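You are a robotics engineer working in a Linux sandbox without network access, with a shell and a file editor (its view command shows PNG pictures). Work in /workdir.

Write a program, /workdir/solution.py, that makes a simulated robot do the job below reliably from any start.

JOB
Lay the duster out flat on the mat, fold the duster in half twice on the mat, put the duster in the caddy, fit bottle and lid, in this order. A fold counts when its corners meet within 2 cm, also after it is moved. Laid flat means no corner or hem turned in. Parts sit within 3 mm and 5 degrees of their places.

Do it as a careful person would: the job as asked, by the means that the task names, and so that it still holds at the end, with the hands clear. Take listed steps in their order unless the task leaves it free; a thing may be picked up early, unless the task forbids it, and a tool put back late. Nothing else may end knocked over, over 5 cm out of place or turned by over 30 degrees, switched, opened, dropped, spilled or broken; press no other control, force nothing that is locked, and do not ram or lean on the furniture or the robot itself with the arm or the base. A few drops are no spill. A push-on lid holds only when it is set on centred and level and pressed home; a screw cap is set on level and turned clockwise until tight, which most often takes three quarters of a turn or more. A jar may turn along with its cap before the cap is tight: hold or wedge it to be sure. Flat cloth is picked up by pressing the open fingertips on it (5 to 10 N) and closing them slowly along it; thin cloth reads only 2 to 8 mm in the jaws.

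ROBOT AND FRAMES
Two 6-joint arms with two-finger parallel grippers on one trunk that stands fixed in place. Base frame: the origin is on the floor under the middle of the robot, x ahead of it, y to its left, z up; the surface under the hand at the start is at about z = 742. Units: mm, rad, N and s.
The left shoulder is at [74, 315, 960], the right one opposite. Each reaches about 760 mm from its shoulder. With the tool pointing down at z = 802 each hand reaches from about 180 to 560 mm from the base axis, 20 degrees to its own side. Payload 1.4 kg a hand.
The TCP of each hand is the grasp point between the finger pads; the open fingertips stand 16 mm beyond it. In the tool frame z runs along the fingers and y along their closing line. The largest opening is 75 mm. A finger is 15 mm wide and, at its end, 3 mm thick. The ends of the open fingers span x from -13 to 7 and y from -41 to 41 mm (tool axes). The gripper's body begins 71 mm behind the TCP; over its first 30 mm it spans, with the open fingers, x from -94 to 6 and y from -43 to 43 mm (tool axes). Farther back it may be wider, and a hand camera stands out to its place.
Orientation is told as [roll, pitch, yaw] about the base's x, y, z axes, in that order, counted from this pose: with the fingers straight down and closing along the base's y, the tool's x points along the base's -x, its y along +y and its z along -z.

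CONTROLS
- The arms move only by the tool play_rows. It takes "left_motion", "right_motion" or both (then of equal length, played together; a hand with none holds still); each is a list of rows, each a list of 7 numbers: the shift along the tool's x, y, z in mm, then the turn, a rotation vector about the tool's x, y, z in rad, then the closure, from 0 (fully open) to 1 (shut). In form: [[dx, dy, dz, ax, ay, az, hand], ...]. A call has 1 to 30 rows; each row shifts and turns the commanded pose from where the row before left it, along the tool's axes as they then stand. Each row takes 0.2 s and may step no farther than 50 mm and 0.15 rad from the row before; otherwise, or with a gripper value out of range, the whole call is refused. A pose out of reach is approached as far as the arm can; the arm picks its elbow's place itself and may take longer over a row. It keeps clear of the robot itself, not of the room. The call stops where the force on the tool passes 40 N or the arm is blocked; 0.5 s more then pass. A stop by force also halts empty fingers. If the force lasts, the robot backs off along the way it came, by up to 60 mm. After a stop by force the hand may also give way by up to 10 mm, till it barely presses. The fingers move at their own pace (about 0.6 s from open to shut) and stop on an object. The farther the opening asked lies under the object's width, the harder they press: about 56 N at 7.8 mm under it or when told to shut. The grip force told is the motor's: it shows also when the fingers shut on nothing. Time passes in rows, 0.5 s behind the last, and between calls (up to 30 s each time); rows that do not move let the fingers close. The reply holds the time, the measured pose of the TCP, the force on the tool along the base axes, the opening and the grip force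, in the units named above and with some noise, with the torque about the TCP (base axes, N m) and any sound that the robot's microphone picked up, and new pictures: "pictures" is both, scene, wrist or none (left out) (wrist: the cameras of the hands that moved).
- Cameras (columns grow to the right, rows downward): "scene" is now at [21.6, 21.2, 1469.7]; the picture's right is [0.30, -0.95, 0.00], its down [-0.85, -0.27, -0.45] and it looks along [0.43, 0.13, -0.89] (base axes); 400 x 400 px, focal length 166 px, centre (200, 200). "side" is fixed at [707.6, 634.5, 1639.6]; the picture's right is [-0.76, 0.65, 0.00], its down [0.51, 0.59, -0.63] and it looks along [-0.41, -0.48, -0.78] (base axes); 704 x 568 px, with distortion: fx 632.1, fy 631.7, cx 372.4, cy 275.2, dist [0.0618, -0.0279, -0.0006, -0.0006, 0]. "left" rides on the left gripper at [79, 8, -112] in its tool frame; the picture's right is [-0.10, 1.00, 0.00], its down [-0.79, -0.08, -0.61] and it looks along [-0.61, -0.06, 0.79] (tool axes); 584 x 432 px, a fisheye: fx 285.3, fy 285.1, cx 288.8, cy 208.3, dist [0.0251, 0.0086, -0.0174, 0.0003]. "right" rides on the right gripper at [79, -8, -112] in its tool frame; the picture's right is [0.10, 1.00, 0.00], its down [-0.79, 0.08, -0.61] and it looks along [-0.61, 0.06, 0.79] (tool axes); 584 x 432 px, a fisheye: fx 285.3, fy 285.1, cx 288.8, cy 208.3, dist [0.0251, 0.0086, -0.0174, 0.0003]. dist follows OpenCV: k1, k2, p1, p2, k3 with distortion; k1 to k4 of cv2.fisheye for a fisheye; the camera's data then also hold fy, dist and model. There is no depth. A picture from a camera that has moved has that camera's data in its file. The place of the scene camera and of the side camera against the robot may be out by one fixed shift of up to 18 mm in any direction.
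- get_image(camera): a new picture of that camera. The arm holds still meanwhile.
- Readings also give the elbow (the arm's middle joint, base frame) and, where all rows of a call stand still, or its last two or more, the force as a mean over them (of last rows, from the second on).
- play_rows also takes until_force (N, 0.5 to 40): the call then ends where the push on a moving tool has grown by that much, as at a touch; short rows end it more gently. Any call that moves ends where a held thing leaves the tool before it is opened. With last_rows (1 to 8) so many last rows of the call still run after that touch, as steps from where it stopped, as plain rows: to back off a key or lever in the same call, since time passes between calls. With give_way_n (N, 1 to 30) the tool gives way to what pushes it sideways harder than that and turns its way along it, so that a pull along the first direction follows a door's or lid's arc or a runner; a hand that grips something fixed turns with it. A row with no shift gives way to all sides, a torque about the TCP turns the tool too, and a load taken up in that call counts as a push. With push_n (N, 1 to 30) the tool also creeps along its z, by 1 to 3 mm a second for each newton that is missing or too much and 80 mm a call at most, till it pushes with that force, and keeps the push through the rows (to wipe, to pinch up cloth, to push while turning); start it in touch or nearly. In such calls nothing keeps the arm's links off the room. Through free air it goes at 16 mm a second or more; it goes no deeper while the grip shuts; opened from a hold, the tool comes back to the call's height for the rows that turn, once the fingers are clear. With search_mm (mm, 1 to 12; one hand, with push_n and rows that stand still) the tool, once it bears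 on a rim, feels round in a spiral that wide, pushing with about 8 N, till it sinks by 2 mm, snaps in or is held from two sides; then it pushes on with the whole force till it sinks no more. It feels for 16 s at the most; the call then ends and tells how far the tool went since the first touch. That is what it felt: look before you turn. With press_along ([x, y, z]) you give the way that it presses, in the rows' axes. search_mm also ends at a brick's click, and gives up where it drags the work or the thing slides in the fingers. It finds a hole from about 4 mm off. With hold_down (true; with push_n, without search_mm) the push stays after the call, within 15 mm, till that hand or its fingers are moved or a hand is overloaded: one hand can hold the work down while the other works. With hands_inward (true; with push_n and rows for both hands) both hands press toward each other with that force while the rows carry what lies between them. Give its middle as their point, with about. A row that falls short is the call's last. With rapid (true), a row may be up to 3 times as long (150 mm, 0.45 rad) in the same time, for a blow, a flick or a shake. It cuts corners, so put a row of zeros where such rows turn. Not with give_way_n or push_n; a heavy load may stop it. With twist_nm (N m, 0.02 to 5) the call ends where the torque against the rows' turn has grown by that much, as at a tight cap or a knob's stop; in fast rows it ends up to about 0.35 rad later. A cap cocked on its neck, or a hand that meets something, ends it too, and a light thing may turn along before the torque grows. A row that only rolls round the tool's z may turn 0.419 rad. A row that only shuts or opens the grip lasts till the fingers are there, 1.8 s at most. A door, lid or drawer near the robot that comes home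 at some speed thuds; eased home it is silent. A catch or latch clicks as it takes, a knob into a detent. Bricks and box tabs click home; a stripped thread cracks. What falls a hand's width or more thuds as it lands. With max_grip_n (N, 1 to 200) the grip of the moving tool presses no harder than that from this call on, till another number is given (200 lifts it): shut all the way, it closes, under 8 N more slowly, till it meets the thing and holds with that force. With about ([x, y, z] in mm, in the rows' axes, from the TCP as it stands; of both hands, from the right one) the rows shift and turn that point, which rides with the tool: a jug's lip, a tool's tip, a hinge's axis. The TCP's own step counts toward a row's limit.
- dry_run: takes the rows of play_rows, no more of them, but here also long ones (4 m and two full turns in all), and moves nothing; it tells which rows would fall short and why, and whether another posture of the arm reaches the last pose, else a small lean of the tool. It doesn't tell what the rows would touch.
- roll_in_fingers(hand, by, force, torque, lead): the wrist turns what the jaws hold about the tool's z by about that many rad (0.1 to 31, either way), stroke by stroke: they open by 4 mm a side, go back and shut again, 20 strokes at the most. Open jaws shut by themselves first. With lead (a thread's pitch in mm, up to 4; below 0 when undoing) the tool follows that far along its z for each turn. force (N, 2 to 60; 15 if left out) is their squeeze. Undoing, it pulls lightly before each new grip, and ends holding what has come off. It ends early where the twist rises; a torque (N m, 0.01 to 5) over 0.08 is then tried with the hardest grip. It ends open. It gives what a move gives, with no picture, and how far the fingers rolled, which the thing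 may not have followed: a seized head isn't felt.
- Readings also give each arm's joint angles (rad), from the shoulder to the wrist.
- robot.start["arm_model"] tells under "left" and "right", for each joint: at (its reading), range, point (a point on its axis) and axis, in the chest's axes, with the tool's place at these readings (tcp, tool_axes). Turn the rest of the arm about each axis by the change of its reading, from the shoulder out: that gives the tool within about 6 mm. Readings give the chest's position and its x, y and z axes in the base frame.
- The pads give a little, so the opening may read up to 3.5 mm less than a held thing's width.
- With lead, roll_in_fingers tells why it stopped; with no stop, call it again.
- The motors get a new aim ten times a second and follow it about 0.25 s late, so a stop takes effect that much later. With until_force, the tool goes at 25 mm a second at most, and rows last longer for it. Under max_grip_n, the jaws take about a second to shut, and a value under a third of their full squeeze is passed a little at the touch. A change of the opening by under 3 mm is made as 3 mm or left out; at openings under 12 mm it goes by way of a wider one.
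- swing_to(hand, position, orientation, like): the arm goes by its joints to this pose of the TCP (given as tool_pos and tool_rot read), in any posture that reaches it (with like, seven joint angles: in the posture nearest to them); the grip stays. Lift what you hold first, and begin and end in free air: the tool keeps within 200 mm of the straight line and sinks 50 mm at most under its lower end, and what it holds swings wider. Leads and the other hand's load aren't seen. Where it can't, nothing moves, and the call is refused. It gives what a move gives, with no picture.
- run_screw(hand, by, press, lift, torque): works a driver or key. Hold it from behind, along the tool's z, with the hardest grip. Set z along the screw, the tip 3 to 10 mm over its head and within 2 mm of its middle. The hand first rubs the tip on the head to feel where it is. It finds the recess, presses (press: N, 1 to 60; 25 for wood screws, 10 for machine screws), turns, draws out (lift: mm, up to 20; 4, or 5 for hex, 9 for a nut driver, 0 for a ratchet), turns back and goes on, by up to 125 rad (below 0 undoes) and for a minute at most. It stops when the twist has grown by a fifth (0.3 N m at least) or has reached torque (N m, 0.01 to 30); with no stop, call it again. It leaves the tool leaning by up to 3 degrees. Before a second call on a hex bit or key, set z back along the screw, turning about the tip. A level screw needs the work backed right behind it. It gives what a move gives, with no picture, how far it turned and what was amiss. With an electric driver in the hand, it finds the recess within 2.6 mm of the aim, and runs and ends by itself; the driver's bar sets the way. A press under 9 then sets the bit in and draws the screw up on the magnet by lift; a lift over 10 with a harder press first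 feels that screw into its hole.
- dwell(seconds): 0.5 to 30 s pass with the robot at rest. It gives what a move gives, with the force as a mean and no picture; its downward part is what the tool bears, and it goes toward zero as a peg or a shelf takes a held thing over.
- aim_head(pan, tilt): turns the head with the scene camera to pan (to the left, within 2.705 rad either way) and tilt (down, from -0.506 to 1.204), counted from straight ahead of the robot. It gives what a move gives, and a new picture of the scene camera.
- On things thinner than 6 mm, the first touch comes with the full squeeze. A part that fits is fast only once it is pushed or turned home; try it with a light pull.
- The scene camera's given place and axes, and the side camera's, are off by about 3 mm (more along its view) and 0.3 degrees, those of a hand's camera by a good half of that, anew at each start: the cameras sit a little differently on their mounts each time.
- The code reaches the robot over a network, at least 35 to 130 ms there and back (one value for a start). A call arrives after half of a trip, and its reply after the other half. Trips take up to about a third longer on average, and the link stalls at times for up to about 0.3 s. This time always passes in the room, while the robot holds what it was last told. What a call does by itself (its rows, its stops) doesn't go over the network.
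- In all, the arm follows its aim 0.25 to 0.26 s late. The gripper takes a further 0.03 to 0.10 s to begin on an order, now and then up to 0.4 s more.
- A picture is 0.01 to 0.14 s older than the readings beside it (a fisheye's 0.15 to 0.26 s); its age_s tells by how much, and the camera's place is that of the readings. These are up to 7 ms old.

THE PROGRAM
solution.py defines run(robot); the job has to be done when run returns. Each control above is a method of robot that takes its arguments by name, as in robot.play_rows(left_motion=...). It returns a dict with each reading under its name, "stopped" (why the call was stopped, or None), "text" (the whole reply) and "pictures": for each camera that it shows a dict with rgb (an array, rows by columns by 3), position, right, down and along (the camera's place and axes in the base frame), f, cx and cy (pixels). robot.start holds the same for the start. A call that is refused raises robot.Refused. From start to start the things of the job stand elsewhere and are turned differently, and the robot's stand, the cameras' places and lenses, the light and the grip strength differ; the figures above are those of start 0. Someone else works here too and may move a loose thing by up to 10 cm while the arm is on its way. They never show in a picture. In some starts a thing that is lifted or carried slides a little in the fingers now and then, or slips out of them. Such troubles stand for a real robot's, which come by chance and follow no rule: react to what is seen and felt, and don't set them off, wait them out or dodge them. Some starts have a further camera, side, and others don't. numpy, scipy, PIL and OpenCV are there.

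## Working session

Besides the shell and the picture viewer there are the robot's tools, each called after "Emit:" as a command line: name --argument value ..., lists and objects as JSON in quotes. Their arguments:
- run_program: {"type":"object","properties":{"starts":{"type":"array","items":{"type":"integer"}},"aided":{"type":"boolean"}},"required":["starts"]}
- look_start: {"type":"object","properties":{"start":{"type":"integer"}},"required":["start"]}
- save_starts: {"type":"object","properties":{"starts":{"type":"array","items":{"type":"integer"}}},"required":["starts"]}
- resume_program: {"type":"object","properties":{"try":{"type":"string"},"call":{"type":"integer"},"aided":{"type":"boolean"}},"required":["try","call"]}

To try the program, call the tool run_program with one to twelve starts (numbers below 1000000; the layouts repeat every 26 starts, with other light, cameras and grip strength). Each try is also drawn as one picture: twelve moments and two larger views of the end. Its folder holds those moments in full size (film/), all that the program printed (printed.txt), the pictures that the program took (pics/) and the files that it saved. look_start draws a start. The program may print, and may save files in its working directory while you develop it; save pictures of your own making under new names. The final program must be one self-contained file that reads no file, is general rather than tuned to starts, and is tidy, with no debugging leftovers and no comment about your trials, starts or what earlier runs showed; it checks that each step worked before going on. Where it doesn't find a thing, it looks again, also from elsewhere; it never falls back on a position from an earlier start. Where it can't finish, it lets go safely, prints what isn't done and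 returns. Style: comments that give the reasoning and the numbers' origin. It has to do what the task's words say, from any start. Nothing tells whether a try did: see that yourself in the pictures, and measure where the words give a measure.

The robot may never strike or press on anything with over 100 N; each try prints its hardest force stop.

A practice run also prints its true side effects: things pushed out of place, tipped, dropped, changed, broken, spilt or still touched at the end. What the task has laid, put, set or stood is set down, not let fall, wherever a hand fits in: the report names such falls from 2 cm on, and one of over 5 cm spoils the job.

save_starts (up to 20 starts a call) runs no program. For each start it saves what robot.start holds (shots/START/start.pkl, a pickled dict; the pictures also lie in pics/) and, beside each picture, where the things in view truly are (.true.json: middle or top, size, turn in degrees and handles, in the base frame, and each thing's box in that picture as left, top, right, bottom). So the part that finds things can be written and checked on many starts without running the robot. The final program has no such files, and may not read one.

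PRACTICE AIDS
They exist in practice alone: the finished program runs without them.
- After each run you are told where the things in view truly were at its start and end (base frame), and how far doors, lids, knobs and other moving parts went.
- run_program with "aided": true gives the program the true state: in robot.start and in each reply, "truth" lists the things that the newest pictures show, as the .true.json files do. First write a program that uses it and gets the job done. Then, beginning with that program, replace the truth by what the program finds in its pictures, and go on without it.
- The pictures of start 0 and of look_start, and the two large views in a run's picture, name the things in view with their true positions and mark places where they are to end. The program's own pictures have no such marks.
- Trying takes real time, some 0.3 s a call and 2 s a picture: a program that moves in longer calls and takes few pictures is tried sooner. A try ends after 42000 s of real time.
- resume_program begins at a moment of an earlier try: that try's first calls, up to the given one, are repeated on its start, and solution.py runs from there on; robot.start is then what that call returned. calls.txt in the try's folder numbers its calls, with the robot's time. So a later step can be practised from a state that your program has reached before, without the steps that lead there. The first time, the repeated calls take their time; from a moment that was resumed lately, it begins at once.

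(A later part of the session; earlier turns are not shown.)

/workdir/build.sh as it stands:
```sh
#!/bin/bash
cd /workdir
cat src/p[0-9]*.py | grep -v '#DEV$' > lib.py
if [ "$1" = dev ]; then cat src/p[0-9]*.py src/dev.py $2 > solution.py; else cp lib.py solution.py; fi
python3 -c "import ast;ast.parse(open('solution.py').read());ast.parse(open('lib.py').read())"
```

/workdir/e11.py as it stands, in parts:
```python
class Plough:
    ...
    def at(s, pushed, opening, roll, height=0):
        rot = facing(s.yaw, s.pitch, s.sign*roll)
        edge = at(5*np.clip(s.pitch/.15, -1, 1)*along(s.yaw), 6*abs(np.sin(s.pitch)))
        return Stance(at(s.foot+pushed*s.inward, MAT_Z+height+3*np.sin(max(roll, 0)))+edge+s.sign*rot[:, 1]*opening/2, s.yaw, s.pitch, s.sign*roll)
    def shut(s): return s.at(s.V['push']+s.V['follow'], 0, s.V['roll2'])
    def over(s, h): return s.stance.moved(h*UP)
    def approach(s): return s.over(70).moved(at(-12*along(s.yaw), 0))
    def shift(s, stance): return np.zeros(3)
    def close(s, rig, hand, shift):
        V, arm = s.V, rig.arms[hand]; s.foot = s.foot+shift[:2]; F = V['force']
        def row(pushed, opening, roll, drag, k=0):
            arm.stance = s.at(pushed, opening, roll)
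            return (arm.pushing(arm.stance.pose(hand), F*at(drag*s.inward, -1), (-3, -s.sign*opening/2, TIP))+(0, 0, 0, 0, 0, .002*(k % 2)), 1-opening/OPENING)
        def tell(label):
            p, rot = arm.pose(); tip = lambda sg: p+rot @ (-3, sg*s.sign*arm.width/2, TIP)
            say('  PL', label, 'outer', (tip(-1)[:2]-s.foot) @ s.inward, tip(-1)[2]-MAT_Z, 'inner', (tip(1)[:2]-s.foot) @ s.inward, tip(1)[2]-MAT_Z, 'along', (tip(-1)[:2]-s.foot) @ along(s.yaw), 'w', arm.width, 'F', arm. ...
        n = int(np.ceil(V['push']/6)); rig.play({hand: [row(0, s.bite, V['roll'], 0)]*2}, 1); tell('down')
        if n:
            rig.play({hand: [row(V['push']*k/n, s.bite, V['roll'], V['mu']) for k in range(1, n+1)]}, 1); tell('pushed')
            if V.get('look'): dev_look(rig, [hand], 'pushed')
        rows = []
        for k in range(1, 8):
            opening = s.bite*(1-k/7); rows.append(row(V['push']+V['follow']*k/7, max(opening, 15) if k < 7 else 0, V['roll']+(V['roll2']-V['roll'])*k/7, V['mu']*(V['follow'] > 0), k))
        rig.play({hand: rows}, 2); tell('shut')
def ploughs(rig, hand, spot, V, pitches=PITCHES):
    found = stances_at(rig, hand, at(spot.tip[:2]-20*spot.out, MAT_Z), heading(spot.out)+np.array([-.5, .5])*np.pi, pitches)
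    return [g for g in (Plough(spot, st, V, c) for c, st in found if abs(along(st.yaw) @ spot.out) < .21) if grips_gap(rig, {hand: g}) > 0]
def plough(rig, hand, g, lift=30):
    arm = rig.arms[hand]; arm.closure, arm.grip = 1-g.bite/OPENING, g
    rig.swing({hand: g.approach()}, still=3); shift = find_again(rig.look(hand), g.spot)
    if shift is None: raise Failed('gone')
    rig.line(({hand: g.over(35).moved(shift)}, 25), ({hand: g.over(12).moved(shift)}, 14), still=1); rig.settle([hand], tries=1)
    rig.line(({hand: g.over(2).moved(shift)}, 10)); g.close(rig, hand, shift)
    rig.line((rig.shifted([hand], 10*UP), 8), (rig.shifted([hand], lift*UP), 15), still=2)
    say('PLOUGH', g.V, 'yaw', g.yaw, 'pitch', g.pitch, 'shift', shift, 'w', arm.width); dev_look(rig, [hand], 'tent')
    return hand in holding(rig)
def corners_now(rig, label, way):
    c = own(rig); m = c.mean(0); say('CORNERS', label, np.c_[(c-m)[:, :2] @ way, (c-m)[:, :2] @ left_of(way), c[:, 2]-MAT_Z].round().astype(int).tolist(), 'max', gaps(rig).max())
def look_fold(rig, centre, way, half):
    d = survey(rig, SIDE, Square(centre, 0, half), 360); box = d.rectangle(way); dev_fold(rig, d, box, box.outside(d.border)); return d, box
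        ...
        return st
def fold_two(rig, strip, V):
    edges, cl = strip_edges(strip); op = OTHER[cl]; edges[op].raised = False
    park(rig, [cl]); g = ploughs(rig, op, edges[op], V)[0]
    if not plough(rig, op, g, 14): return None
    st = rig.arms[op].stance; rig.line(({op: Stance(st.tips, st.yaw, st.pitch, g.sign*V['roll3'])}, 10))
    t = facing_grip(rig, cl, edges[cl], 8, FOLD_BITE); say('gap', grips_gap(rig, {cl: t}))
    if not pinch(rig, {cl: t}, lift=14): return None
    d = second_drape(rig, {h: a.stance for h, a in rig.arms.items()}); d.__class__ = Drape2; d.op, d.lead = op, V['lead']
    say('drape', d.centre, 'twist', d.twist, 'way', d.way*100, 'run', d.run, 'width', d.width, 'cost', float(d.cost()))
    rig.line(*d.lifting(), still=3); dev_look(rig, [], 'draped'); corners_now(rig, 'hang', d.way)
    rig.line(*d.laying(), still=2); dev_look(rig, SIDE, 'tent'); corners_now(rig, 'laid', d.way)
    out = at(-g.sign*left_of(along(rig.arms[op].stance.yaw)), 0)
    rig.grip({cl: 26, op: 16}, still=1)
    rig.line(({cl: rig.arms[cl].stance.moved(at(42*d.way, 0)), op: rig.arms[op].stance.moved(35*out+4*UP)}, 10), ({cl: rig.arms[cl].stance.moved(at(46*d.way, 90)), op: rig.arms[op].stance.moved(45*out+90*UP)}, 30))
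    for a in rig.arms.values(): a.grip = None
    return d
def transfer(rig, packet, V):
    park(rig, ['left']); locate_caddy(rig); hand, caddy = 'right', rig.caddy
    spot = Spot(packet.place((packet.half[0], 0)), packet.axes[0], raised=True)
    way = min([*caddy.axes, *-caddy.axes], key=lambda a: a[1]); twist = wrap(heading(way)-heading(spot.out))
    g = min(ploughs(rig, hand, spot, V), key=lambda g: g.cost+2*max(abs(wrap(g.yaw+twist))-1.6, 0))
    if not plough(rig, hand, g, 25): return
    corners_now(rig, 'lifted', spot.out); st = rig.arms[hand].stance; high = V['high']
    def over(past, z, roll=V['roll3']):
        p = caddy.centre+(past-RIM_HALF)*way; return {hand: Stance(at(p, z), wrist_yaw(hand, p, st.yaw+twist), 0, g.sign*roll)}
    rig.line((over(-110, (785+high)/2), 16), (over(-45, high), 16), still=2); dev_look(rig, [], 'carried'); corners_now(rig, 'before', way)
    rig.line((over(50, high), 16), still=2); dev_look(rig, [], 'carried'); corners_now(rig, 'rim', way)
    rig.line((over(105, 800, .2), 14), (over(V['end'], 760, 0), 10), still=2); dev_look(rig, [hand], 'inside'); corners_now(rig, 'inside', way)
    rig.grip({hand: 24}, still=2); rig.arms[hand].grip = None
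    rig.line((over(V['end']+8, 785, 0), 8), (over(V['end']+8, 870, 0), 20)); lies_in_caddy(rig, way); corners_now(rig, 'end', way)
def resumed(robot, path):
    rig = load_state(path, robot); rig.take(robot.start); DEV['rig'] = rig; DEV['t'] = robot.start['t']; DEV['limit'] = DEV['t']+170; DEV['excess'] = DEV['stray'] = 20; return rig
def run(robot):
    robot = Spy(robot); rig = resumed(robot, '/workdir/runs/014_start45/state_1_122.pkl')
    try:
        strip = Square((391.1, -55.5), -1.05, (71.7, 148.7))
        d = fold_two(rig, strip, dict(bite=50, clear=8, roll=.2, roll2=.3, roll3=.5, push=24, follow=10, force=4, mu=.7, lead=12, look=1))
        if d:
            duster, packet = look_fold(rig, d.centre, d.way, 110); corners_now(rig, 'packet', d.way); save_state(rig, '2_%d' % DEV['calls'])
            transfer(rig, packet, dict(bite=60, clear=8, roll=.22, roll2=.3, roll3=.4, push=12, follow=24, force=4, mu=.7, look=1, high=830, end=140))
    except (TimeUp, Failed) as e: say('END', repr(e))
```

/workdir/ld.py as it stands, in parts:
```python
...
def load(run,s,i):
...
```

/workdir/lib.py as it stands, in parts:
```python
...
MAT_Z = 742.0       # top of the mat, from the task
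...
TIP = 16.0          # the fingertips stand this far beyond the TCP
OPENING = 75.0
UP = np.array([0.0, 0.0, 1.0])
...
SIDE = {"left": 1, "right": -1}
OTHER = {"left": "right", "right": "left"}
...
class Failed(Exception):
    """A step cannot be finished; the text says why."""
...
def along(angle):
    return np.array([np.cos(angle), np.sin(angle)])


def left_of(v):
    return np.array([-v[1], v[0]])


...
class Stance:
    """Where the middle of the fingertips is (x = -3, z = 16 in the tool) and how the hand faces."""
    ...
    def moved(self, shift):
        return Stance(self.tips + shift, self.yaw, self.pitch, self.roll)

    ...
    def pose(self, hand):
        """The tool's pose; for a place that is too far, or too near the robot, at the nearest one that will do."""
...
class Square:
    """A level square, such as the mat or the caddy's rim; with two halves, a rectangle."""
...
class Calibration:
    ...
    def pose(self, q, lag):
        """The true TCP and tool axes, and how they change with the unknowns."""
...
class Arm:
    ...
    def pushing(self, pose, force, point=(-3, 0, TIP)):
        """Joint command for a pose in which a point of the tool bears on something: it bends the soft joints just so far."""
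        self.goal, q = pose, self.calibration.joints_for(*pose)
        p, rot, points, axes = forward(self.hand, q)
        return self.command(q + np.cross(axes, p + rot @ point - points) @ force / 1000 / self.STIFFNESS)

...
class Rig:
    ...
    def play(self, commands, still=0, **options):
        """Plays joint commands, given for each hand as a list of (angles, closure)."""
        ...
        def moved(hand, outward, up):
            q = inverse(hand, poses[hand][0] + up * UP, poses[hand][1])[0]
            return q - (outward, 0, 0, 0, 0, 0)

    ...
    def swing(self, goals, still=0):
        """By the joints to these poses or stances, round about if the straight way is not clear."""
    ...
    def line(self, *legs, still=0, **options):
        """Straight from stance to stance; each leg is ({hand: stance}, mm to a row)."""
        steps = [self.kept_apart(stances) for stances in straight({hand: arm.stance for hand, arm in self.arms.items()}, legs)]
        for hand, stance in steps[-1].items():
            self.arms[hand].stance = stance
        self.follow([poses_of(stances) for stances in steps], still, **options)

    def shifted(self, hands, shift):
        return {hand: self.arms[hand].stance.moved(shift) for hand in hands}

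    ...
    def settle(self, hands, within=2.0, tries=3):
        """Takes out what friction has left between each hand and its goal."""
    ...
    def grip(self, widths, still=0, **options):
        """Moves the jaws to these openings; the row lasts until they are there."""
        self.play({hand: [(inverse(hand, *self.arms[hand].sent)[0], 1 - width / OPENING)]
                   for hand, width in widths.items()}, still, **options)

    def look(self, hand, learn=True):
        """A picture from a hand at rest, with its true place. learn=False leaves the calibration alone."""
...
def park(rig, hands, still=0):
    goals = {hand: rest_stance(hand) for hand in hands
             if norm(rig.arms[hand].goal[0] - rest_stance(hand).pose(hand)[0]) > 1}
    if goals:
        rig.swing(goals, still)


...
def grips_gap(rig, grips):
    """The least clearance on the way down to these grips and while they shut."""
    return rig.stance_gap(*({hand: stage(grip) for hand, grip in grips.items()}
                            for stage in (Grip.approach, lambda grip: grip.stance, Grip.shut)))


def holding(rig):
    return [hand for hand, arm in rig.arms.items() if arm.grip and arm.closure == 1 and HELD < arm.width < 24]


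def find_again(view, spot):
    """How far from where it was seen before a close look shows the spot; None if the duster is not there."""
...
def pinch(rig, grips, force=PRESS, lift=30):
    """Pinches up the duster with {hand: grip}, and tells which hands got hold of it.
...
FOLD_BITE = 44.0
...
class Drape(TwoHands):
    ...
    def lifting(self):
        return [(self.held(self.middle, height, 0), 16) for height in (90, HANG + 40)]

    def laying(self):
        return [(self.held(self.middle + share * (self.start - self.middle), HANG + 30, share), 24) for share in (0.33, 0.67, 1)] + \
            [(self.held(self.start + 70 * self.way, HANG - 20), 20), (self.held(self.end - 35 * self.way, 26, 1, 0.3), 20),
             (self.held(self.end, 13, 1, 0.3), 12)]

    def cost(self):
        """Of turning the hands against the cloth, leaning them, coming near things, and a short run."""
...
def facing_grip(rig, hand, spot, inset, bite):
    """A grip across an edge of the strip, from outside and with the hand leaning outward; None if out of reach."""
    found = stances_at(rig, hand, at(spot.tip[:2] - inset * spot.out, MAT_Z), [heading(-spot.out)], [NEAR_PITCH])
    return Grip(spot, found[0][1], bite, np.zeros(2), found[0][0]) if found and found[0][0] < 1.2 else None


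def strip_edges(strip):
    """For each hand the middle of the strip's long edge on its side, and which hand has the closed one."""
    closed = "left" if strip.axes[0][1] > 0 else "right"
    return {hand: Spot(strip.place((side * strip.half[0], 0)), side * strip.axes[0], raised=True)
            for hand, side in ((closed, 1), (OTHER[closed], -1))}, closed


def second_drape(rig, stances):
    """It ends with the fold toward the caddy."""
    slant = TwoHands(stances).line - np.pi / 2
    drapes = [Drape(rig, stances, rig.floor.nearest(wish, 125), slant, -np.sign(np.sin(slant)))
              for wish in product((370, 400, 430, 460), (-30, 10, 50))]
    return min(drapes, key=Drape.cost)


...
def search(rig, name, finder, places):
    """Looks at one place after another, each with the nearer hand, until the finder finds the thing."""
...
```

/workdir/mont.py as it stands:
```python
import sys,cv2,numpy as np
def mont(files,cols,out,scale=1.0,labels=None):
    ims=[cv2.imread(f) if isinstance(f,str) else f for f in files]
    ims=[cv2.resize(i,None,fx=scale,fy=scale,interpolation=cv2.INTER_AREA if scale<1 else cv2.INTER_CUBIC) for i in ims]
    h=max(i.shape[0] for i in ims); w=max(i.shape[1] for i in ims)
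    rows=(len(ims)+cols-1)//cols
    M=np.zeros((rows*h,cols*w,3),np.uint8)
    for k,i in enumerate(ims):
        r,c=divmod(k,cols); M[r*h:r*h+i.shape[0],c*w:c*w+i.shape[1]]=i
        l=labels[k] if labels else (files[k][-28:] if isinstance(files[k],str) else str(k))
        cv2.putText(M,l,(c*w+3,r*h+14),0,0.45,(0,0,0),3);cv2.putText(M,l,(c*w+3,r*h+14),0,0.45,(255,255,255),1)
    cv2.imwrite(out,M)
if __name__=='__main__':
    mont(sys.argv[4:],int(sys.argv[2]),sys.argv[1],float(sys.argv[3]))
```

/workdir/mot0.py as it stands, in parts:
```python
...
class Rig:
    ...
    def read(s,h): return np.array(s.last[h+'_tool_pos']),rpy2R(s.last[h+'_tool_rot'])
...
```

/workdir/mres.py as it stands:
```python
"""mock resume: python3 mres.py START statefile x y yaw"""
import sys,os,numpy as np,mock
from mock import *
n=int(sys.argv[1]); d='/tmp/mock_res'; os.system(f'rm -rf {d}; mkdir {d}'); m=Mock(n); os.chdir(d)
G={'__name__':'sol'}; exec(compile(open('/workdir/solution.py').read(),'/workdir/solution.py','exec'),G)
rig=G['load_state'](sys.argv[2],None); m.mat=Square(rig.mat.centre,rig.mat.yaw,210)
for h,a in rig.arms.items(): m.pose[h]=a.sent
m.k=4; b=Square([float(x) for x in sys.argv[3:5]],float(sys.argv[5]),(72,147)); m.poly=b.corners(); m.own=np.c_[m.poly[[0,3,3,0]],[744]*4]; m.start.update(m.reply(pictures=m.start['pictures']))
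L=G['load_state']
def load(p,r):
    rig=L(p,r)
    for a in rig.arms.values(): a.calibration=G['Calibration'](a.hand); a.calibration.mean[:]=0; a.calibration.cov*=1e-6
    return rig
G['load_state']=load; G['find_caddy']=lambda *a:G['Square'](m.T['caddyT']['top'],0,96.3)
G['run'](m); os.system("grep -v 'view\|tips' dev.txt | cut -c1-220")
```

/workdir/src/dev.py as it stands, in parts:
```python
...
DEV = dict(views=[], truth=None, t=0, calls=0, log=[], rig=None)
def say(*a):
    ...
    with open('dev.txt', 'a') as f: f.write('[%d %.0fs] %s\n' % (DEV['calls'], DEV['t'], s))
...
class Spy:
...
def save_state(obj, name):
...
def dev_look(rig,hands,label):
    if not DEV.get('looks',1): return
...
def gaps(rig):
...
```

```bash
cd /workdir && python3 - <<'EOF'
s=open('e11.py').read()
a=s.index('    def close(s, rig, hand, shift):'); b=s.index('def ploughs(')
s=s[:a]+'''    def row(s, arm, pushed, opening, roll, drag, k=0):
        arm.stance = s.at(pushed, opening, roll)
        return (arm.pushing(arm.stance.pose(arm.hand), s.V['force']*at(drag*s.inward, -1), (-3, -s.sign*opening/2, TIP))+(0, 0, 0, 0, 0, .002*(k % 2)), 1-opening/OPENING)
    def tell(s, arm, label):
        p, rot = arm.pose(); tip = lambda sg: p+rot @ (-3, sg*s.sign*arm.width/2, TIP)
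        say('  PL', arm.hand, label, 'outer', (tip(-1)[:2]-s.foot) @ s.inward, tip(-1)[2]-MAT_Z, 'inner', (tip(1)[:2]-s.foot) @ s.inward, tip(1)[2]-MAT_Z, 'along', (tip(-1)[:2]-s.foot) @ along(s.yaw), 'w', arm.width, 'F', arm.force)
    def rows(s, arm):
        V = s.V; return [s.row(arm, V['follow']*k/7, max(s.bite*(1-k/7), 15) if k < 7 else 0, V['roll']+(V['roll2']-V['roll'])*k/7, V['mu'], k) for k in range(1, 8)]
'''+s[b:]
s=s.replace("s.V['push']+s.V['follow']","s.V['follow']")
a=s.index('def plough(rig'); b=s.index('def corners_now')
s=s[:a]+'''def plough(rig, G, lift=30):
    for h, g in G.items(): rig.arms[h].closure, rig.arms[h].grip = 1-g.bite/OPENING, g
    rig.swing({h: g.approach() for h, g in G.items()}, still=3); S = {h: find_again(rig.look(h), g.spot) for h, g in G.items()}
    if any(x is None for x in S.values()): raise Failed('gone')
    over = lambda z: {h: g.over(z).moved(S[h]) for h, g in G.items()}
    rig.line((over(35), 25), (over(12), 14), still=1); rig.settle(G, tries=1); rig.line((over(2), 10))
    for h, g in G.items(): g.foot = g.foot+S[h][:2]
    rig.play({h: [g.row(rig.arms[h], 0, g.bite, g.V['roll'], 0)]*2 for h, g in G.items()}, 1); [g.tell(rig.arms[h], 'down') for h, g in G.items()]
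    dev_look(rig, G, 'down')
    rig.play({h: g.rows(rig.arms[h]) for h, g in G.items()}, 2); [g.tell(rig.arms[h], 'shut') for h, g in G.items()]
    rig.line((rig.shifted(G, 10*UP), 8), (rig.shifted(G, lift*UP), 15), still=2)
    for h, g in G.items(): say('PLOUGH', h, g.V, 'yaw', g.yaw, 'pitch', g.pitch, 'shift', S[h], 'w', rig.arms[h].width)
    dev_look(rig, G, 'tent')
    return all(h in holding(rig) for h in G)
'''+s[b:]
a=s.index('def fold_two'); b=s.index('def transfer')
s=s[:a]+'''def fold_two(rig, strip, V):
    edges, cl = strip_edges(strip); op = OTHER[cl]; edges[op].raised = False; G = {op: ploughs(rig, op, edges[op], V)[0]}
    def tee():
        for inset in (14, 22):
            t = facing_grip(rig, cl, edges[cl], inset, FOLD_BITE); say('gap', grips_gap(rig, {cl: t}))
            if pinch(rig, {cl: t}, lift=12): return True
    if V['order'] == 'both':
        G[cl] = ploughs(rig, cl, edges[cl], {**V, **V['closed']})[0]; say('gap', grips_gap(rig, G))
        if not plough(rig, G, 14): return None
    elif V['order'] == 'open':
        park(rig, [cl])
        if not plough(rig, G, 14) or not tee(): return None
    else:
        park(rig, [op])
        if not tee() or not plough(rig, G, 14): return None
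    rig.line(({h: Stance(rig.arms[h].stance.tips, g.yaw, g.pitch, g.sign*V['roll3']) for h, g in G.items()}, 10))
    d = second_drape(rig, {h: a.stance for h, a in rig.arms.items()}); d.__class__ = Drape2; d.op, d.lead = op, V['lead']; d.width += V.get('wider', 0)
    say('drape', d.centre, 'twist', d.twist, 'way', d.way*100, 'run', d.run, 'width', d.width, 'cost', float(d.cost()))
    rig.line(*d.lifting(), still=3); dev_look(rig, [], 'draped'); corners_now(rig, 'hang', d.way)
    rig.line(*d.laying(), still=2); dev_look(rig, SIDE, 'tent'); corners_now(rig, 'laid', d.way)
    away = {h: at(-G[h].sign*left_of(along(rig.arms[h].stance.yaw)), 0)*35+4*UP if h in G else at(42*d.way, 0) for h in SIDE}
    rig.grip({h: 16 if h in G else 26 for h in SIDE}, still=1)
    rig.line(({h: a.stance.moved(away[h]) for h, a in rig.arms.items()}, 10), ({h: a.stance.moved(1.2*away[h]+90*UP) for h, a in rig.arms.items()}, 30))
    for a in rig.arms.values(): a.grip = None
    return d
'''+s[b:]
s=s.replace("plough(rig, hand, g, 25)","plough(rig, {hand: g}, 25)")
a=s.index('def run(robot)')
s=s[:a]+'''def claim():
    for n in range(99):
        try: os.mkdir('/workdir/q/%d' % n); return n
        except FileExistsError: pass
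P = dict(bite=50, clear=8, roll=.2, roll2=.3, roll3=.5, follow=25, force=4, mu=.7, lead=12, order='open', closed=dict(bite=44, follow=22, roll=.25))
T = dict(bite=60, clear=8, roll=.22, roll2=.3, roll3=.4, follow=30, force=4, mu=.7, high=830, end=140)
VARS = [({**P}, T), ({**P, 'order': 'both', 'lead': 0, 'roll': .25}, T), ({**P, 'order': 'closed'}, T)]
def run(robot):
    robot = Spy(robot); rig = resumed(robot, '/workdir/runs/014_start45/state_1_122.pkl'); n = claim(); V, W = VARS[n % len(VARS)]; say('VAR', n, time.ctime())
    try:
        strip = Square((391.1, -55.5), -1.05, (71.7, 148.7))
        d = fold_two(rig, strip, V)
        if d:
            duster, packet = look_fold(rig, d.centre, d.way, 110); corners_now(rig, 'packet', d.way); save_state(rig, '2_%d' % DEV['calls'])
            if gaps(rig).max() < 45: transfer(rig, packet, W)
    except (TimeUp, Failed) as e: say('END', repr(e))
    say('DONE', time.ctime())
'''
open('e12.py','w').write(s)
EOF
./build.sh dev e12.py; rm -rf q; mkdir q; for i in 0 1 2; do python3 mres.py 19 /workdir/runs/014_start45/state_1_122.pkl 391 -55 -1.05 2>&1 | grep -v ' PL ' | tail -14 | cut -c1-170; echo; done; rm -rf q; mkdir q
```

```text
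/workdir/mres.py:15: SyntaxWarning: invalid escape sequence '\|'
  G['run'](m); os.system("grep -v 'view\|tips' dev.txt | cut -c1-220")
[0 0s] VAR 0 Tue Dec 29 09:34:51 2026
[10 17s] PLOUGH left {'bite': 50, 'clear': 8, 'roll': 0.2, 'roll2': 0.3, 'roll3': 0.5, 'follow': 25, 'force': 4, 'mu': 0.7, 'lead': 12, 'order': 'open', 'closed': {'bite'
[12 17s] gap 28.70
[18 27s] PINCH right Spot [ 426.8 -117.7  744. ] q 0.00 angle 0.00 own 0 203.85 bite 44.00 draw 0.00 cost 0.48 yaw 119 pitch 0.60 shift [0. 0. 0.] err [-12.1 -15.4 -24.6]
[20 30s] lifted [4.6]
[21 32s] drape [430. -30.] twist 0.00 way [-86.7 -49.8] run 210 width 107.43 cost 0.84
[23 35s] CORNERS hang [[147, 0, 2], [-147, 0, 2], [-147, 0, 2], [147, 0, 2]] max 294.00
[28 46s] CORNERS laid [[147, 0, 2], [-147, 0, 2], [-147, 0, 2], [147, 0, 2]] max 294.00
[36 61s] FOLD size [292.5 142.9] at [391. -55.] yaw -2.62 stray -0.84 0.65 spread 0.48 gaps [294.   0. 294.   0. 294. 294.] top 808.00 open 0.17
[36 61s] CORNERS packet [[147, 0, 2], [-147, 0, 2], [-147, 0, 2], [147, 0, 2]] max 294.00
[36 61s] STATE 2_36
[36 61s] DONE Tue Dec 29 09:34:59 2026

/workdir/mres.py:15: SyntaxWarning: invalid escape sequence '\|'
  G['run'](m); os.system("grep -v 'view\|tips' dev.txt | cut -c1-220")
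[0 0s] VAR 1 Tue Dec 29 09:35:00 2026
[0 0s] gap -3.40
[11 14s] PLOUGH left {'bite': 50, 'clear': 8, 'roll': 0.25, 'roll2': 0.3, 'roll3': 0.5, 'follow': 25, 'force': 4, 'mu': 0.7, 'lead': 0, 'order': 'both', 'closed': {'bite'
[11 14s] PLOUGH right {'bite': 44, 'clear': 8, 'roll': 0.25, 'roll2': 0.3, 'roll3': 0.5, 'follow': 22, 'force': 4, 'mu': 0.7, 'lead': 0, 'order': 'both', 'closed': {'bite
[15 15s] drape [430. -30.] twist 0.00 way [-86.7 -49.8] run 210 width 112.40 cost 1.03
[17 18s] CORNERS hang [[147, 0, 2], [-147, 0, 2], [-147, 0, 2], [147, 0, 2]] max 294.00
[22 28s] CORNERS laid [[147, 0, 2], [-147, 0, 2], [-147, 0, 2], [147, 0, 2]] max 294.00
[30 42s] FOLD size [292.5 143. ] at [391. -55.] yaw 3.66 stray -0.63 0.70 spread 0.48 gaps [294.   0. 294.   0. 294. 294.] top 808.00 open 0.17
[30 42s] CORNERS packet [[147, 0, 2], [-147, 0, 2], [-147, 0, 2], [147, 0, 2]] max 294.00
[30 42s] STATE 2_30
[30 42s] DONE Tue Dec 29 09:35:09 2026

/workdir/mres.py:15: SyntaxWarning: invalid escape sequence '\|'
  G['run'](m); os.system("grep -v 'view\|tips' dev.txt | cut -c1-220")
[0 0s] VAR 2 Tue Dec 29 09:35:10 2026
[1 3s] gap 35.84
[7 11s] PINCH right Spot [ 426.8 -117.7  744. ] q 0.00 angle 0.00 own 0 203.85 bite 44.00 draw 0.00 cost 0.48 yaw 119 pitch 0.60 shift [0. 0. 0.] err [-12.1 -15.4 -24.6] 
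[9 14s] lifted [4.6]
[18 27s] PLOUGH left {'bite': 50, 'clear': 8, 'roll': 0.2, 'roll2': 0.3, 'roll3': 0.5, 'follow': 25, 'force': 4, 'mu': 0.7, 'lead': 12, 'order': 'closed', 'closed': {'bit
[21 28s] drape [430. -30.] twist 0.00 way [-86.7 -49.8] run 210 width 108.43 cost 0.84
[23 31s] CORNERS hang [[147, 0, 2], [-147, 0, 2], [-147, 0, 2], [147, 0, 2]] max 294.00
[28 42s] CORNERS laid [[147, 0, 2], [-147, 0, 2], [-147, 0, 2], [147, 0, 2]] max 294.00
[36 57s] FOLD size [292.5 142.9] at [391. -55.] yaw -2.62 stray -0.84 0.65 spread 0.48 gaps [294.   0. 294.   0. 294. 294.] top 808.00 open 0.17
[36 57s] CORNERS packet [[147, 0, 2], [-147, 0, 2], [-147, 0, 2], [147, 0, 2]] max 294.00
[36 57s] STATE 2_36
[36 57s] DONE Tue Dec 29 09:35:18 2026
```

Emit:
resume_program --try "014_start45" --call 122 --aided true

```text
start 45: the program ran to its end; ended at 319 s after 32 calls; force stops 0; side effects: none; picture: runs/017_start45/film.png
truly, at the start (base frame, mm): duster middle [392.0, -75.0, 768.0], its own corners [[390.0, -62.0, 749.0], [429.0, -136.0, 743.0], [384.0, -26.0, 785.0], [393.0, 32.0, 743.0]], 17% lying open; mat top [380.0, -50.0, 742.0], turned -90.0 degrees; caddy top [340.0, -395.0, 744.0], turned -90.0 degrees; polish bottle middle [385.0, 191.0, 792.0], turned -104.0 degrees; caddy lid middle [412.0, 375.0, 760.0], turned 144.0 degrees; caddy middle [364.0, -395.0, 767.0], turned -90.0 degrees
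truly, at the end (base frame, mm): duster middle [445.0, -56.0, 755.0], its own corners [[496.0, 0.0, 743.0], [572.0, -100.0, 758.0], [450.0, 62.0, 743.0], [408.0, 59.0, 743.0]], 35% lying open; mat top [380.0, -50.0, 742.0], turned -90.0 degrees; caddy top [340.0, -395.0, 744.0], turned -90.0 degrees; polish bottle middle [385.0, 191.0, 792.0], turned -104.0 degrees; caddy lid middle [412.0, 375.0, 760.0], turned 144.0 degrees; leaflet middle [751.0, -157.0, 873.0], turned -94.0 degrees; caddy middle [364.0, -395.0, 767.0], turned -90.0 degrees
```

Emit:
resume_program --try "014_start45" --call 122 --aided true

```text
start 45: the program ran to its end; ended at 295 s after 27 calls; force stops 0; side effects: none; picture: runs/018_start45/film.png
truly, at the start (base frame, mm): duster middle [392.0, -75.0, 768.0], its own corners [[390.0, -62.0, 749.0], [429.0, -136.0, 743.0], [384.0, -26.0, 785.0], [393.0, 32.0, 743.0]], 17% lying open; mat top [380.0, -50.0, 742.0], turned -90.0 degrees; caddy top [340.0, -395.0, 744.0], turned -90.0 degrees; polish bottle middle [385.0, 191.0, 792.0], turned -104.0 degrees; caddy lid middle [412.0, 375.0, 760.0], turned 144.0 degrees; caddy middle [364.0, -395.0, 767.0], turned -90.0 degrees
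truly, at the end (base frame, mm): duster middle [441.0, -50.0, 751.0], its own corners [[473.0, -39.0, 743.0], [546.0, -50.0, 758.0], [476.0, 74.0, 743.0], [423.0, 48.0, 743.0]], 34% lying open; mat top [380.0, -50.0, 742.0], turned -90.0 degrees; caddy top [340.0, -395.0, 744.0], turned -90.0 degrees; polish bottle middle [385.0, 191.0, 792.0], turned -104.0 degrees; caddy lid middle [412.0, 375.0, 760.0], turned 144.0 degrees; leaflet middle [751.0, -157.0, 873.0], turned -94.0 degrees; caddy middle [364.0, -395.0, 767.0], turned -90.0 degrees
```

Emit:
resume_program --try "014_start45" --call 122 --aided true

```text
start 45: the program ran to its end; ended at 315 s after 32 calls; force stops 0; side effects: none; picture: runs/019_start45/film.png
truly, at the start (base frame, mm): duster middle [392.0, -75.0, 768.0], its own corners [[390.0, -62.0, 749.0], [429.0, -136.0, 743.0], [384.0, -26.0, 785.0], [393.0, 32.0, 743.0]], 17% lying open; mat top [380.0, -50.0, 742.0], turned -90.0 degrees; caddy top [340.0, -395.0, 744.0], turned -90.0 degrees; polish bottle middle [385.0, 191.0, 792.0], turned -104.0 degrees; caddy lid middle [412.0, 375.0, 760.0], turned 144.0 degrees; caddy middle [364.0, -395.0, 767.0], turned -90.0 degrees
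truly, at the end (base frame, mm): duster middle [426.0, -24.0, 749.0], its own corners [[466.0, 67.0, 746.0], [467.0, 62.0, 760.0], [437.0, 77.0, 743.0], [411.0, 63.0, 743.0]], 27% lying open; mat top [380.0, -50.0, 742.0], turned -90.0 degrees; caddy top [340.0, -395.0, 744.0], turned -90.0 degrees; polish bottle middle [385.0, 191.0, 792.0], turned -104.0 degrees; caddy lid middle [412.0, 375.0, 760.0], turned 144.0 degrees; leaflet middle [751.0, -157.0, 873.0], turned -94.0 degrees; caddy middle [364.0, -395.0, 767.0], turned -90.0 degrees
```

```bash
cd /workdir; for r in 017 018 019; do grep -v 'view\|tips' runs/${r}_start45/dev.txt | sed "s/{'bite.*}}//" | cut -c1-200; echo; done; cat hs.py ld.py
```

```text
[0 255s] VAR 0 Tue Dec 29 09:35:47 2026
[6 268s]   PL left down outer -1.33 2.34 inner 48.05 12.39 along -1.75 w 50.40 F [-1.5  0.4  7.9]
[8 270s]   PL left shut outer 32.09 3.45 inner 34.17 4.16 along 0.88 w 2.20 F [ 3.1 -1.6  4.1]
[9 272s] PLOUGH left  yaw 0.52 pitch -0.00 shift [-0.5  0.9  0. ] w 2.20
[11 272s] gap 32.67
[17 282s] PINCH right Spot [ 426.8 -117.7  744. ] q 0.00 angle 0.00 own 1 201.43 bite 44.00 draw 0.00 cost 0.48 yaw 119 pitch 0.60 shift [0. 0. 0.] err [0.2 0.7 6.1] F [ 0.6  0.7 10.3]
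[19 285s] lifted [1.7]
[20 287s] drape [430. -30.] twist 0.00 way [-86.7 -49.8] run 210 width 108.43 cost 0.84
[22 290s] CORNERS hang [[55, 17, 1], [-42, 91, 9], [-36, -59, 72], [24, -50, 68]] max 166.69
[27 302s] CORNERS laid [[-9, 20, 1], [-26, 123, 8], [-3, -72, 1], [38, -71, 1]] max 204.08
[32 318s] FOLD size [153. 212.] at [431.5 -51.9] yaw 3.71 stray -41.68 31.22 spread 0.34 gaps [126.5 203.4  42.1 105.9  77.2 228.9] top 788.00 open 0.35
[32 318s] CORNERS packet [[-10, 12, 1], [-26, 136, 16], [-1, -65, 1], [37, -83, 1]] max 228.91
[32 318s] STATE 2_32
[32 318s] DONE Tue Dec 29 09:42:52 2026

[0 255s] VAR 1 Tue Dec 29 09:43:42 2026
[0 255s] gap 0.64
[7 265s]   PL left down outer -3.75 2.35 inner 45.17 14.49 along -2.85 w 50.40 F [-5.1  5.1  6.5]
[7 265s]   PL right down outer 1.74 3.28 inner 43.89 14.84 along -0.66 w 43.70 F [ 0.8 -0.2  8.2]
[10 268s]   PL left shut outer 36.85 4.28 inner 38.91 5.03 along 3.55 w 2.20 F [ 3.8 -2.4  1.4]
[10 268s]   PL right shut outer 32.52 8.12 inner 34.87 8.96 along 1.87 w 2.50 F [-5.4 -2.   6.6]
[11 270s] PLOUGH left  yaw 0.52 pitch -0.00 shift [-0.5  0.9  0. ] w 2.20
[11 270s] PLOUGH right  yaw 0.52 pitch -0.00 shift [0. 0. 0.] w 2.20
[15 272s] drape [430. -30.] twist 0.00 way [-86.7 -49.8] run 210 width 113.40 cost 1.03
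[17 275s] CORNERS hang [[58, 37, 1], [-47, 74, 2], [-31, -61, 62], [21, -50, 57]] max 152.12
[22 285s] CORNERS laid [[25, 38, 1], [-29, 83, 19], [-23, -59, 1], [27, -61, 1]] max 155.97
[27 295s] FOLD size [168.2 170.6] at [434.1 -38.9] yaw -2.71 stray -24.64 20.10 spread 0.33 gaps [ 75.3 143.2  59.  100.3 113.  158. ] top 780.00 open 0.34
[27 295s] CORNERS packet [[29, 38, 1], [-29, 84, 16], [-30, -59, 1], [29, -63, 1]] max 157.98
[27 295s] STATE 2_27
[27 295s] DONE Tue Dec 29 09:48:22 2026

[0 255s] VAR 2 Tue Dec 29 09:49:16 2026
[1 258s] gap 35.84
[7 266s] PINCH right Spot [ 426.8 -117.7  744. ] q 0.00 angle 0.00 own 1 201.73 bite 44.00 draw 0.00 cost 0.48 yaw 119 pitch 0.60 shift [0. 0. 0.] err [ 0.2 -1.4  4.6] F [3.2 1.6 9.6]
[9 270s] lifted [2.0]
[14 278s]   PL left down outer -1.31 2.35 inner 47.50 12.22 along -1.36 w 49.80 F [-0.8 -0.9  7.8]
[16 280s]   PL left shut outer 34.83 3.57 inner 38.03 4.72 along -3.44 w 3.40 F [ 3.6 -2.9  1.9]
[17 282s] PLOUGH left  yaw 0.52 pitch -0.00 shift [-0.  0.  0.] w 3.10
[20 284s] drape [430. -30.] twist 0.00 way [-86.7 -49.8] run 210 width 107.43 cost 0.84
[22 287s] CORNERS hang [[16, 10, 36], [-29, 20, 55], [-11, -25, 82], [24, -5, 70]] max 63.94
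[27 298s] CORNERS laid [[-18, 9, 4], [-16, 17, 21], [3, -13, 1], [31, -13, 1]] max 59.54
[32 315s] FOLD size [158.2 146.6] at [427.9 -20.1] yaw 3.71 stray -16.21 5.14 spread 0.27 gaps [14.9 37.6 29.5 55.2 30.8 58.5] top 773.00 open 0.27
[32 315s] CORNERS packet [[-18, 11, 4], [-16, 15, 18], [2, -13, 1], [32, -13, 1]] max 58.53
[32 315s] STATE 2_32
[32 315s] DONE Tue Dec 29 09:57:02 2026

import sys,re
from ld import *
# hs.py run label s,s : crops of side views with that label round the duster
run,label=sys.argv[1:3]; ims=[];labs=[]
for s in sys.argv[3].split(','):
    for l in open(f'runs/{run}_start{s}/dev.txt'):
        m=re.search(r'view (\d+) '+label+r' ',l)
        if m:
            v=load(run,s,int(m[1])); uv=v.project(v.C); c=uv.mean(0); H=115
            im=cv2.getRectSubPix(v.rgb[:,:,::-1].copy(),(2*H,2*H),tuple(map(float,c))); im=cv2.resize(im,None,fx=1.35,fy=1.35,interpolation=cv2.INTER_CUBIC)
            for k,p in enumerate(uv): cv2.putText(im,str(k),tuple(((p-c+H)*1.35).astype(int)),0,.4,(0,0,255),1)
            ims.append(im); labs.append(f's{s} {m[1]}')
mont(ims[:15],5,'v/a.png',1.0,labs)
import pickle,glob,cv2,numpy as np
from lib import *
from mont import mont
def load(run,s,i):
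    d=glob.glob(f'runs/{run}_start{s}')[0]
    if i<0: i+=len(glob.glob(d+'/views/*.png'))
    im=cv2.imread(f'{d}/views/{i:03d}.png')
    if im is None: return None
    dd,label,tr,calls,mat=pickle.load(open(f'{d}/views/{i:03d}.pkl','rb'))
    v=object.__new__(View); v.__dict__.update(dd); v.rgb=im[:,:,::-1].copy()
    v.smooth=cv2.GaussianBlur(v.rgb.astype(np.float32),(0,0),0.7); v.share=v.smooth/(v.smooth.sum(2,keepdims=True)+20)
    if hasattr(v,'covered'): v.covered=np.unpackbits(v.covered).reshape(v.rgb.shape[:2])>0
    v.label=label; v.mat=Square(mat['centre'],mat['yaw'],mat['half']) if mat else None; v.truth={}
    for t in tr or []: v.truth[t['name']+('T' if 'top' in t else '')]=t
    if 'matT' in v.truth and mat:
        v.off=at(v.mat.centre-np.array(v.truth['matT']['top'][:2]),0); v.C=np.array(v.truth['duster']['own_corners'])+v.off
    return v
def ortho(v,c,half=200,res=1.0,z=744):
    g=np.arange(half,-half,-res); X,Y=np.meshgrid(c[0]+g,c[1]+g,indexing='ij')
    uv=v.project(np.c_[X.ravel(),Y.ravel(),np.full(X.size,z)]).reshape(*X.shape,2).astype(np.float32)
    return cv2.remap(v.rgb[:,:,::-1].copy(),uv[...,0],uv[...,1],cv2.INTER_CUBIC), lambda p:(int(round((c[1]+half-p[1])/res)),int(round((c[0]+half-p[0])/res)))
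def shown(v,half=200,res=1.0,c=None):
    im,px=ortho(v,np.array(v.truth['duster']['centre'])[:2]+v.off[:2] if c is None else c,half,res)
    im=cv2.convertScaleAbs(im,alpha=min(2.5,200/np.percentile(im[...,2],97)))
    if hasattr(v,'C'):
      for k,p in enumerate(v.C):
        q=v.on_plane(v.project(p),744)[0]; cv2.circle(im,px(q),int(7/res),(0,0,255) if p[2]<752 else (255,0,255),1)
    return im,px
def cover(v):
    if not hasattr(v,'covered'):
        uv=np.stack(np.meshgrid(np.arange(584),np.arange(432)),-1); v.covered=behind_gripper(uv,v.width)
    return v
```

```bash
cd /workdir && grep -n "tents" e*.py | cut -c1-300; grep -h -A7 "TENT" runs/014_start*/dev.txt | grep "TENT\|lifted\|FOLD" | cut -c1-150 | head -40; ls -d runs/014*; grep -c "tent_side" runs/014*/dev.txt
```

```text
e8.py:7:    DEV['tents']=[first,(100,50,4,70)]+([T2] if first!=T2 else [])
e8.py:8:    say('VARIANT',i,'shut',SHUT,{k:DEV[k] for k in ('shake','swing','carry','high','tents')})
e9.py:5:    DEV['tents']=[(70,30,4,56),(85,30,4,64)]
[248 512s] TENT 70 30 4 56 gap 32.07
[256 526s] lifted [2.2]
[265 538s] TENT 85 30 4 64 gap 28.60
[273 549s] lifted [3.2]
[182 392s] TENT 70 30 4 56 gap 32.80
[190 405s] lifted [3.7]
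[262 560s] TENT 70 30 4 56 gap 29.62
[270 574s] lifted [4.8]
[234 528s] TENT 70 30 4 56 gap 26.79
[242 542s] lifted [4.3]
[210 449s] TENT 70 30 4 56 gap 21.96
[218 464s] lifted [3.7]
[134 272s] TENT 70 30 4 56 gap 25.30
[142 285s] lifted [4.2]
[243 502s] TENT 70 30 4 56 gap 32.70
[251 514s] lifted [5.9]
[187 396s] TENT 70 30 4 56 gap 28.90
[195 409s] lifted [2.7]
[204 417s] TENT 85 30 4 64 gap 19.41
[212 428s] lifted [3.8]
[270 560s] TENT 70 30 4 56 gap 35.84
[278 574s] lifted [4.8]
runs/014_start38
runs/014_start39
runs/014_start40
runs/014_start41
runs/014_start42
runs/014_start43
runs/014_start44
runs/014_start45
runs/014_start46
runs/014_start47
runs/014_start48
runs/014_start49
runs/014_start38/dev.txt:0
runs/014_start39/dev.txt:0
runs/014_start40/dev.txt:5
runs/014_start41/dev.txt:2
runs/014_start42/dev.txt:2
runs/014_start43/dev.txt:2
runs/014_start44/dev.txt:2
runs/014_start45/dev.txt:2
runs/014_start46/dev.txt:3
runs/014_start47/dev.txt:5
runs/014_start48/dev.txt:0
runs/014_start49/dev.txt:2
```

```bash
cd /workdir && cat > t40.py <<'EOF'
import re
from ld import *
ims=[];labs=[]
for s in (41,42,43,44,45,49):
    L=open(f'runs/014_start{s}/dev.txt').read().split('\n')
    i=[k for k,l in enumerate(L) if 'TENT' in l][0]
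    ids=[int(re.search(r'view (\d+)',l)[1]) for l in L[i:i+14] if re.search(r'view \d+ (pinch|tent) (left|right)',l)][:2]
    for j in ids:
        v=load('014',s,j); ims.append(cv2.resize(v.rgb[0:330,90:490,::-1],None,fx=.95,fy=.95)); labs.append(f'{s} {j} {v.label}')
    for l in L[i:i+40]:
        if re.search('FOLD|draped|lifted|TENT',l): print(s,l[:190])
mont(ims,4,'v/a.png',1.0,labs)
EOF
python3 t40.py
```

```text
41 [182 392s] TENT 70 30 4 56 gap 32.80
41 [190 405s] lifted [3.7]
41 [194 408s] view 48 draped_side   [[464, 158, 777], [462, 144, 779], [489, 154, 789], [427, 160, 812]] 0.11
41 [204 435s] FOLD size [153.1 145.5] at [486.9  62. ] yaw -0.75 stray -6.70 7.42 spread 0.26 gaps [13.6 27.3 10.9 27.  24.2 31.6] top 764.00 open 0.27
41 [215 456s] lifted [0.0]
41 [222 468s] FOLD size [152.2 146.8] at [485.4  63.5] yaw -0.74 stray -5.71 7.48 spread 0.26 gaps [13.  28.2  9.7 27.  25.2 31.3] top 764.00 open 0.27
41 [233 490s] lifted [0.0]
41 [240 502s] FOLD size [152.  146.9] at [481.4  67.6] yaw -0.72 stray -5.92 7.66 spread 0.26 gaps [12.2 28.1  9.7 27.5 24.2 32.3] top 764.00 open 0.27
41 [251 524s] lifted [0.0]
41 [258 537s] FOLD size [152.1 146.9] at [480.6  68.4] yaw -0.73 stray -5.86 7.50 spread 0.26 gaps [12.2 28.1  9.7 27.5 24.2 32.3] top 764.00 open 0.27
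42 [262 560s] TENT 70 30 4 56 gap 29.62
42 [270 574s] lifted [4.8]
42 [274 578s] view 61 draped_side   [[488, -51, 756], [454, -49, 789], [457, -52, 787], [505, -29, 807]] 0.12
42 [284 604s] FOLD size [167.3 140.9] at [390.   -7.5] yaw 3.61 stray -12.39 8.50 spread 0.27 gaps [32.1 24.6  9.9 52.2 47.4 32.4] top 773.00 open 0.28
42 [293 622s] lifted [1.6]
42 [308 659s] lifted [3.5]
42 [332 708s] lifted [4.8, 1.9]
43 [234 528s] TENT 70 30 4 56 gap 26.79
43 [242 542s] lifted [4.3]
43 [246 546s] view 58 draped_side   [[492, 62, 765], [471, 27, 774], [464, 33, 786], [488, 53, 798]] 0.10
43 [256 569s] FOLD size [156.4 148.8] at [374.  -13.6] yaw -2.81 stray -13.29 6.38 spread 0.27 gaps [16.5  1.4 25.  38.1 17.7 25.6] top 769.00 open 0.27
43 [267 590s] lifted [0.0]
43 [274 604s] FOLD size [154.4 149.8] at [375.1 -13.2] yaw -2.81 stray -13.70 7.51 spread 0.27 gaps [16.5  1.4 21.5 34.6 17.7 22. ] top 771.00 open 0.27
43 [285 624s] lifted [0.0]
43 [292 638s] FOLD size [154.6 150.6] at [374.4 -13.3] yaw -2.81 stray -12.40 7.25 spread 0.27 gaps [16.5  1.4 20.9 33.7 17.7 21.4] top 771.00 open 0.28
43 [303 658s] lifted [0.0]
43 [310 672s] FOLD size [153.  150.6] at [373.7 -13.4] yaw -2.80 stray -10.93 8.14 spread 0.27 gaps [15.8  1.4 20.8 33.7 17.1 21.4] top 771.00 open 0.27
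44 [210 449s] TENT 70 30 4 56 gap 21.96
44 [218 464s] lifted [3.7]
44 [222 468s] view 52 draped_side   [[459, -75, 799], [476, -46, 795], [489, -60, 760], [463, -67, 779]] 0.10
44 [232 490s] FOLD size [174.  132.9] at [381.5   4. ] yaw 3.76 stray -12.15 9.97 spread 0.26 gaps [15.5 59.6 40.2 24.4 52.5 31.7] top 772.00 open 0.27
44 [241 510s] lifted [2.5]
44 [256 547s] lifted [0.0]
44 [265 559s] lifted [0.6]
44 [274 571s] lifted [2.5]
45 [134 272s] TENT 70 30 4 56 gap 25.30
45 [142 285s] lifted [4.2]
45 [146 288s] view 39 draped_side   [[331, -18, 773], [375, 7, 769], [374, 22, 787], [313, -45, 801]] 0.10
45 [156 314s] FOLD size [154.8 144.5] at [384.3 -19.6] yaw -2.65 stray -10.27 2.84 spread 0.26 gaps [15.3 22.9 13.7 28.1 20.5 33.5] top 774.00 open 0.27
45 [167 336s] lifted [0.0]
45 [174 350s] FOLD size [156.1 144.3] at [382.3 -20. ] yaw -2.65 stray -11.60 3.05 spread 0.26 gaps [14.3 23.7 10.4 28.1 21.  32.6] top 775.00 open 0.27
45 [185 373s] lifted [0.0]
45 [192 386s] FOLD size [155.9 144.3] at [382.  -20.2] yaw -2.65 stray -11.88 3.12 spread 0.26 gaps [14.3 24.2 10.3 28.1 22.2 32.6] top 774.00 open 0.27
45 [203 408s] lifted [0.0]
45 [210 421s] FOLD size [156.3 144.1] at [381.7 -20.3] yaw -2.65 stray -11.93 3.22 spread 0.26 gaps [13.3 23.9 10.3 28.1 22.2 32.2] top 774.00 open 0.27
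49 [270 560s] TENT 70 30 4 56 gap 35.84
49 [278 574s] lifted [4.8]
49 [282 577s] view 65 draped_side   [[486, -33, 789], [477, -5, 780], [462, -40, 797], [477, -10, 806]] 0.09
49 [292 598s] FOLD size [151.3 145.7] at [384.1  20.9] yaw -3.08 stray -4.28 4.57 spread 0.26 gaps [40.2 40.8 28.  31.3  6.1 25.1] top 768.00 open 0.26
49 [303 618s] lifted [0.0]
49 [310 630s] FOLD size [151.1 145.9] at [384.2  20.9] yaw -3.09 stray -4.24 4.47 spread 0.26 gaps [40.2 40.8 28.  31.3  6.1 25.1] top 768.00 open 0.26
49 [321 650s] lifted [0.0]
49 [328 663s] FOLD size [151.5 146.4] at [383.8  21.2] yaw -3.09 stray -4.34 5.08 spread 0.26 gaps [40.1 40.8 28.  31.1  6.2 25.1] top 768.00 open 0.26
49 [339 684s] lifted [0.0]
49 [346 696s] FOLD size [151.5 146.4] at [383.7  21. ] yaw -3.09 stray -4.32 4.87 spread 0.26 gaps [40.2 40.8 28.  31.3  6.1 25.1] top 768.00 open 0.26
```

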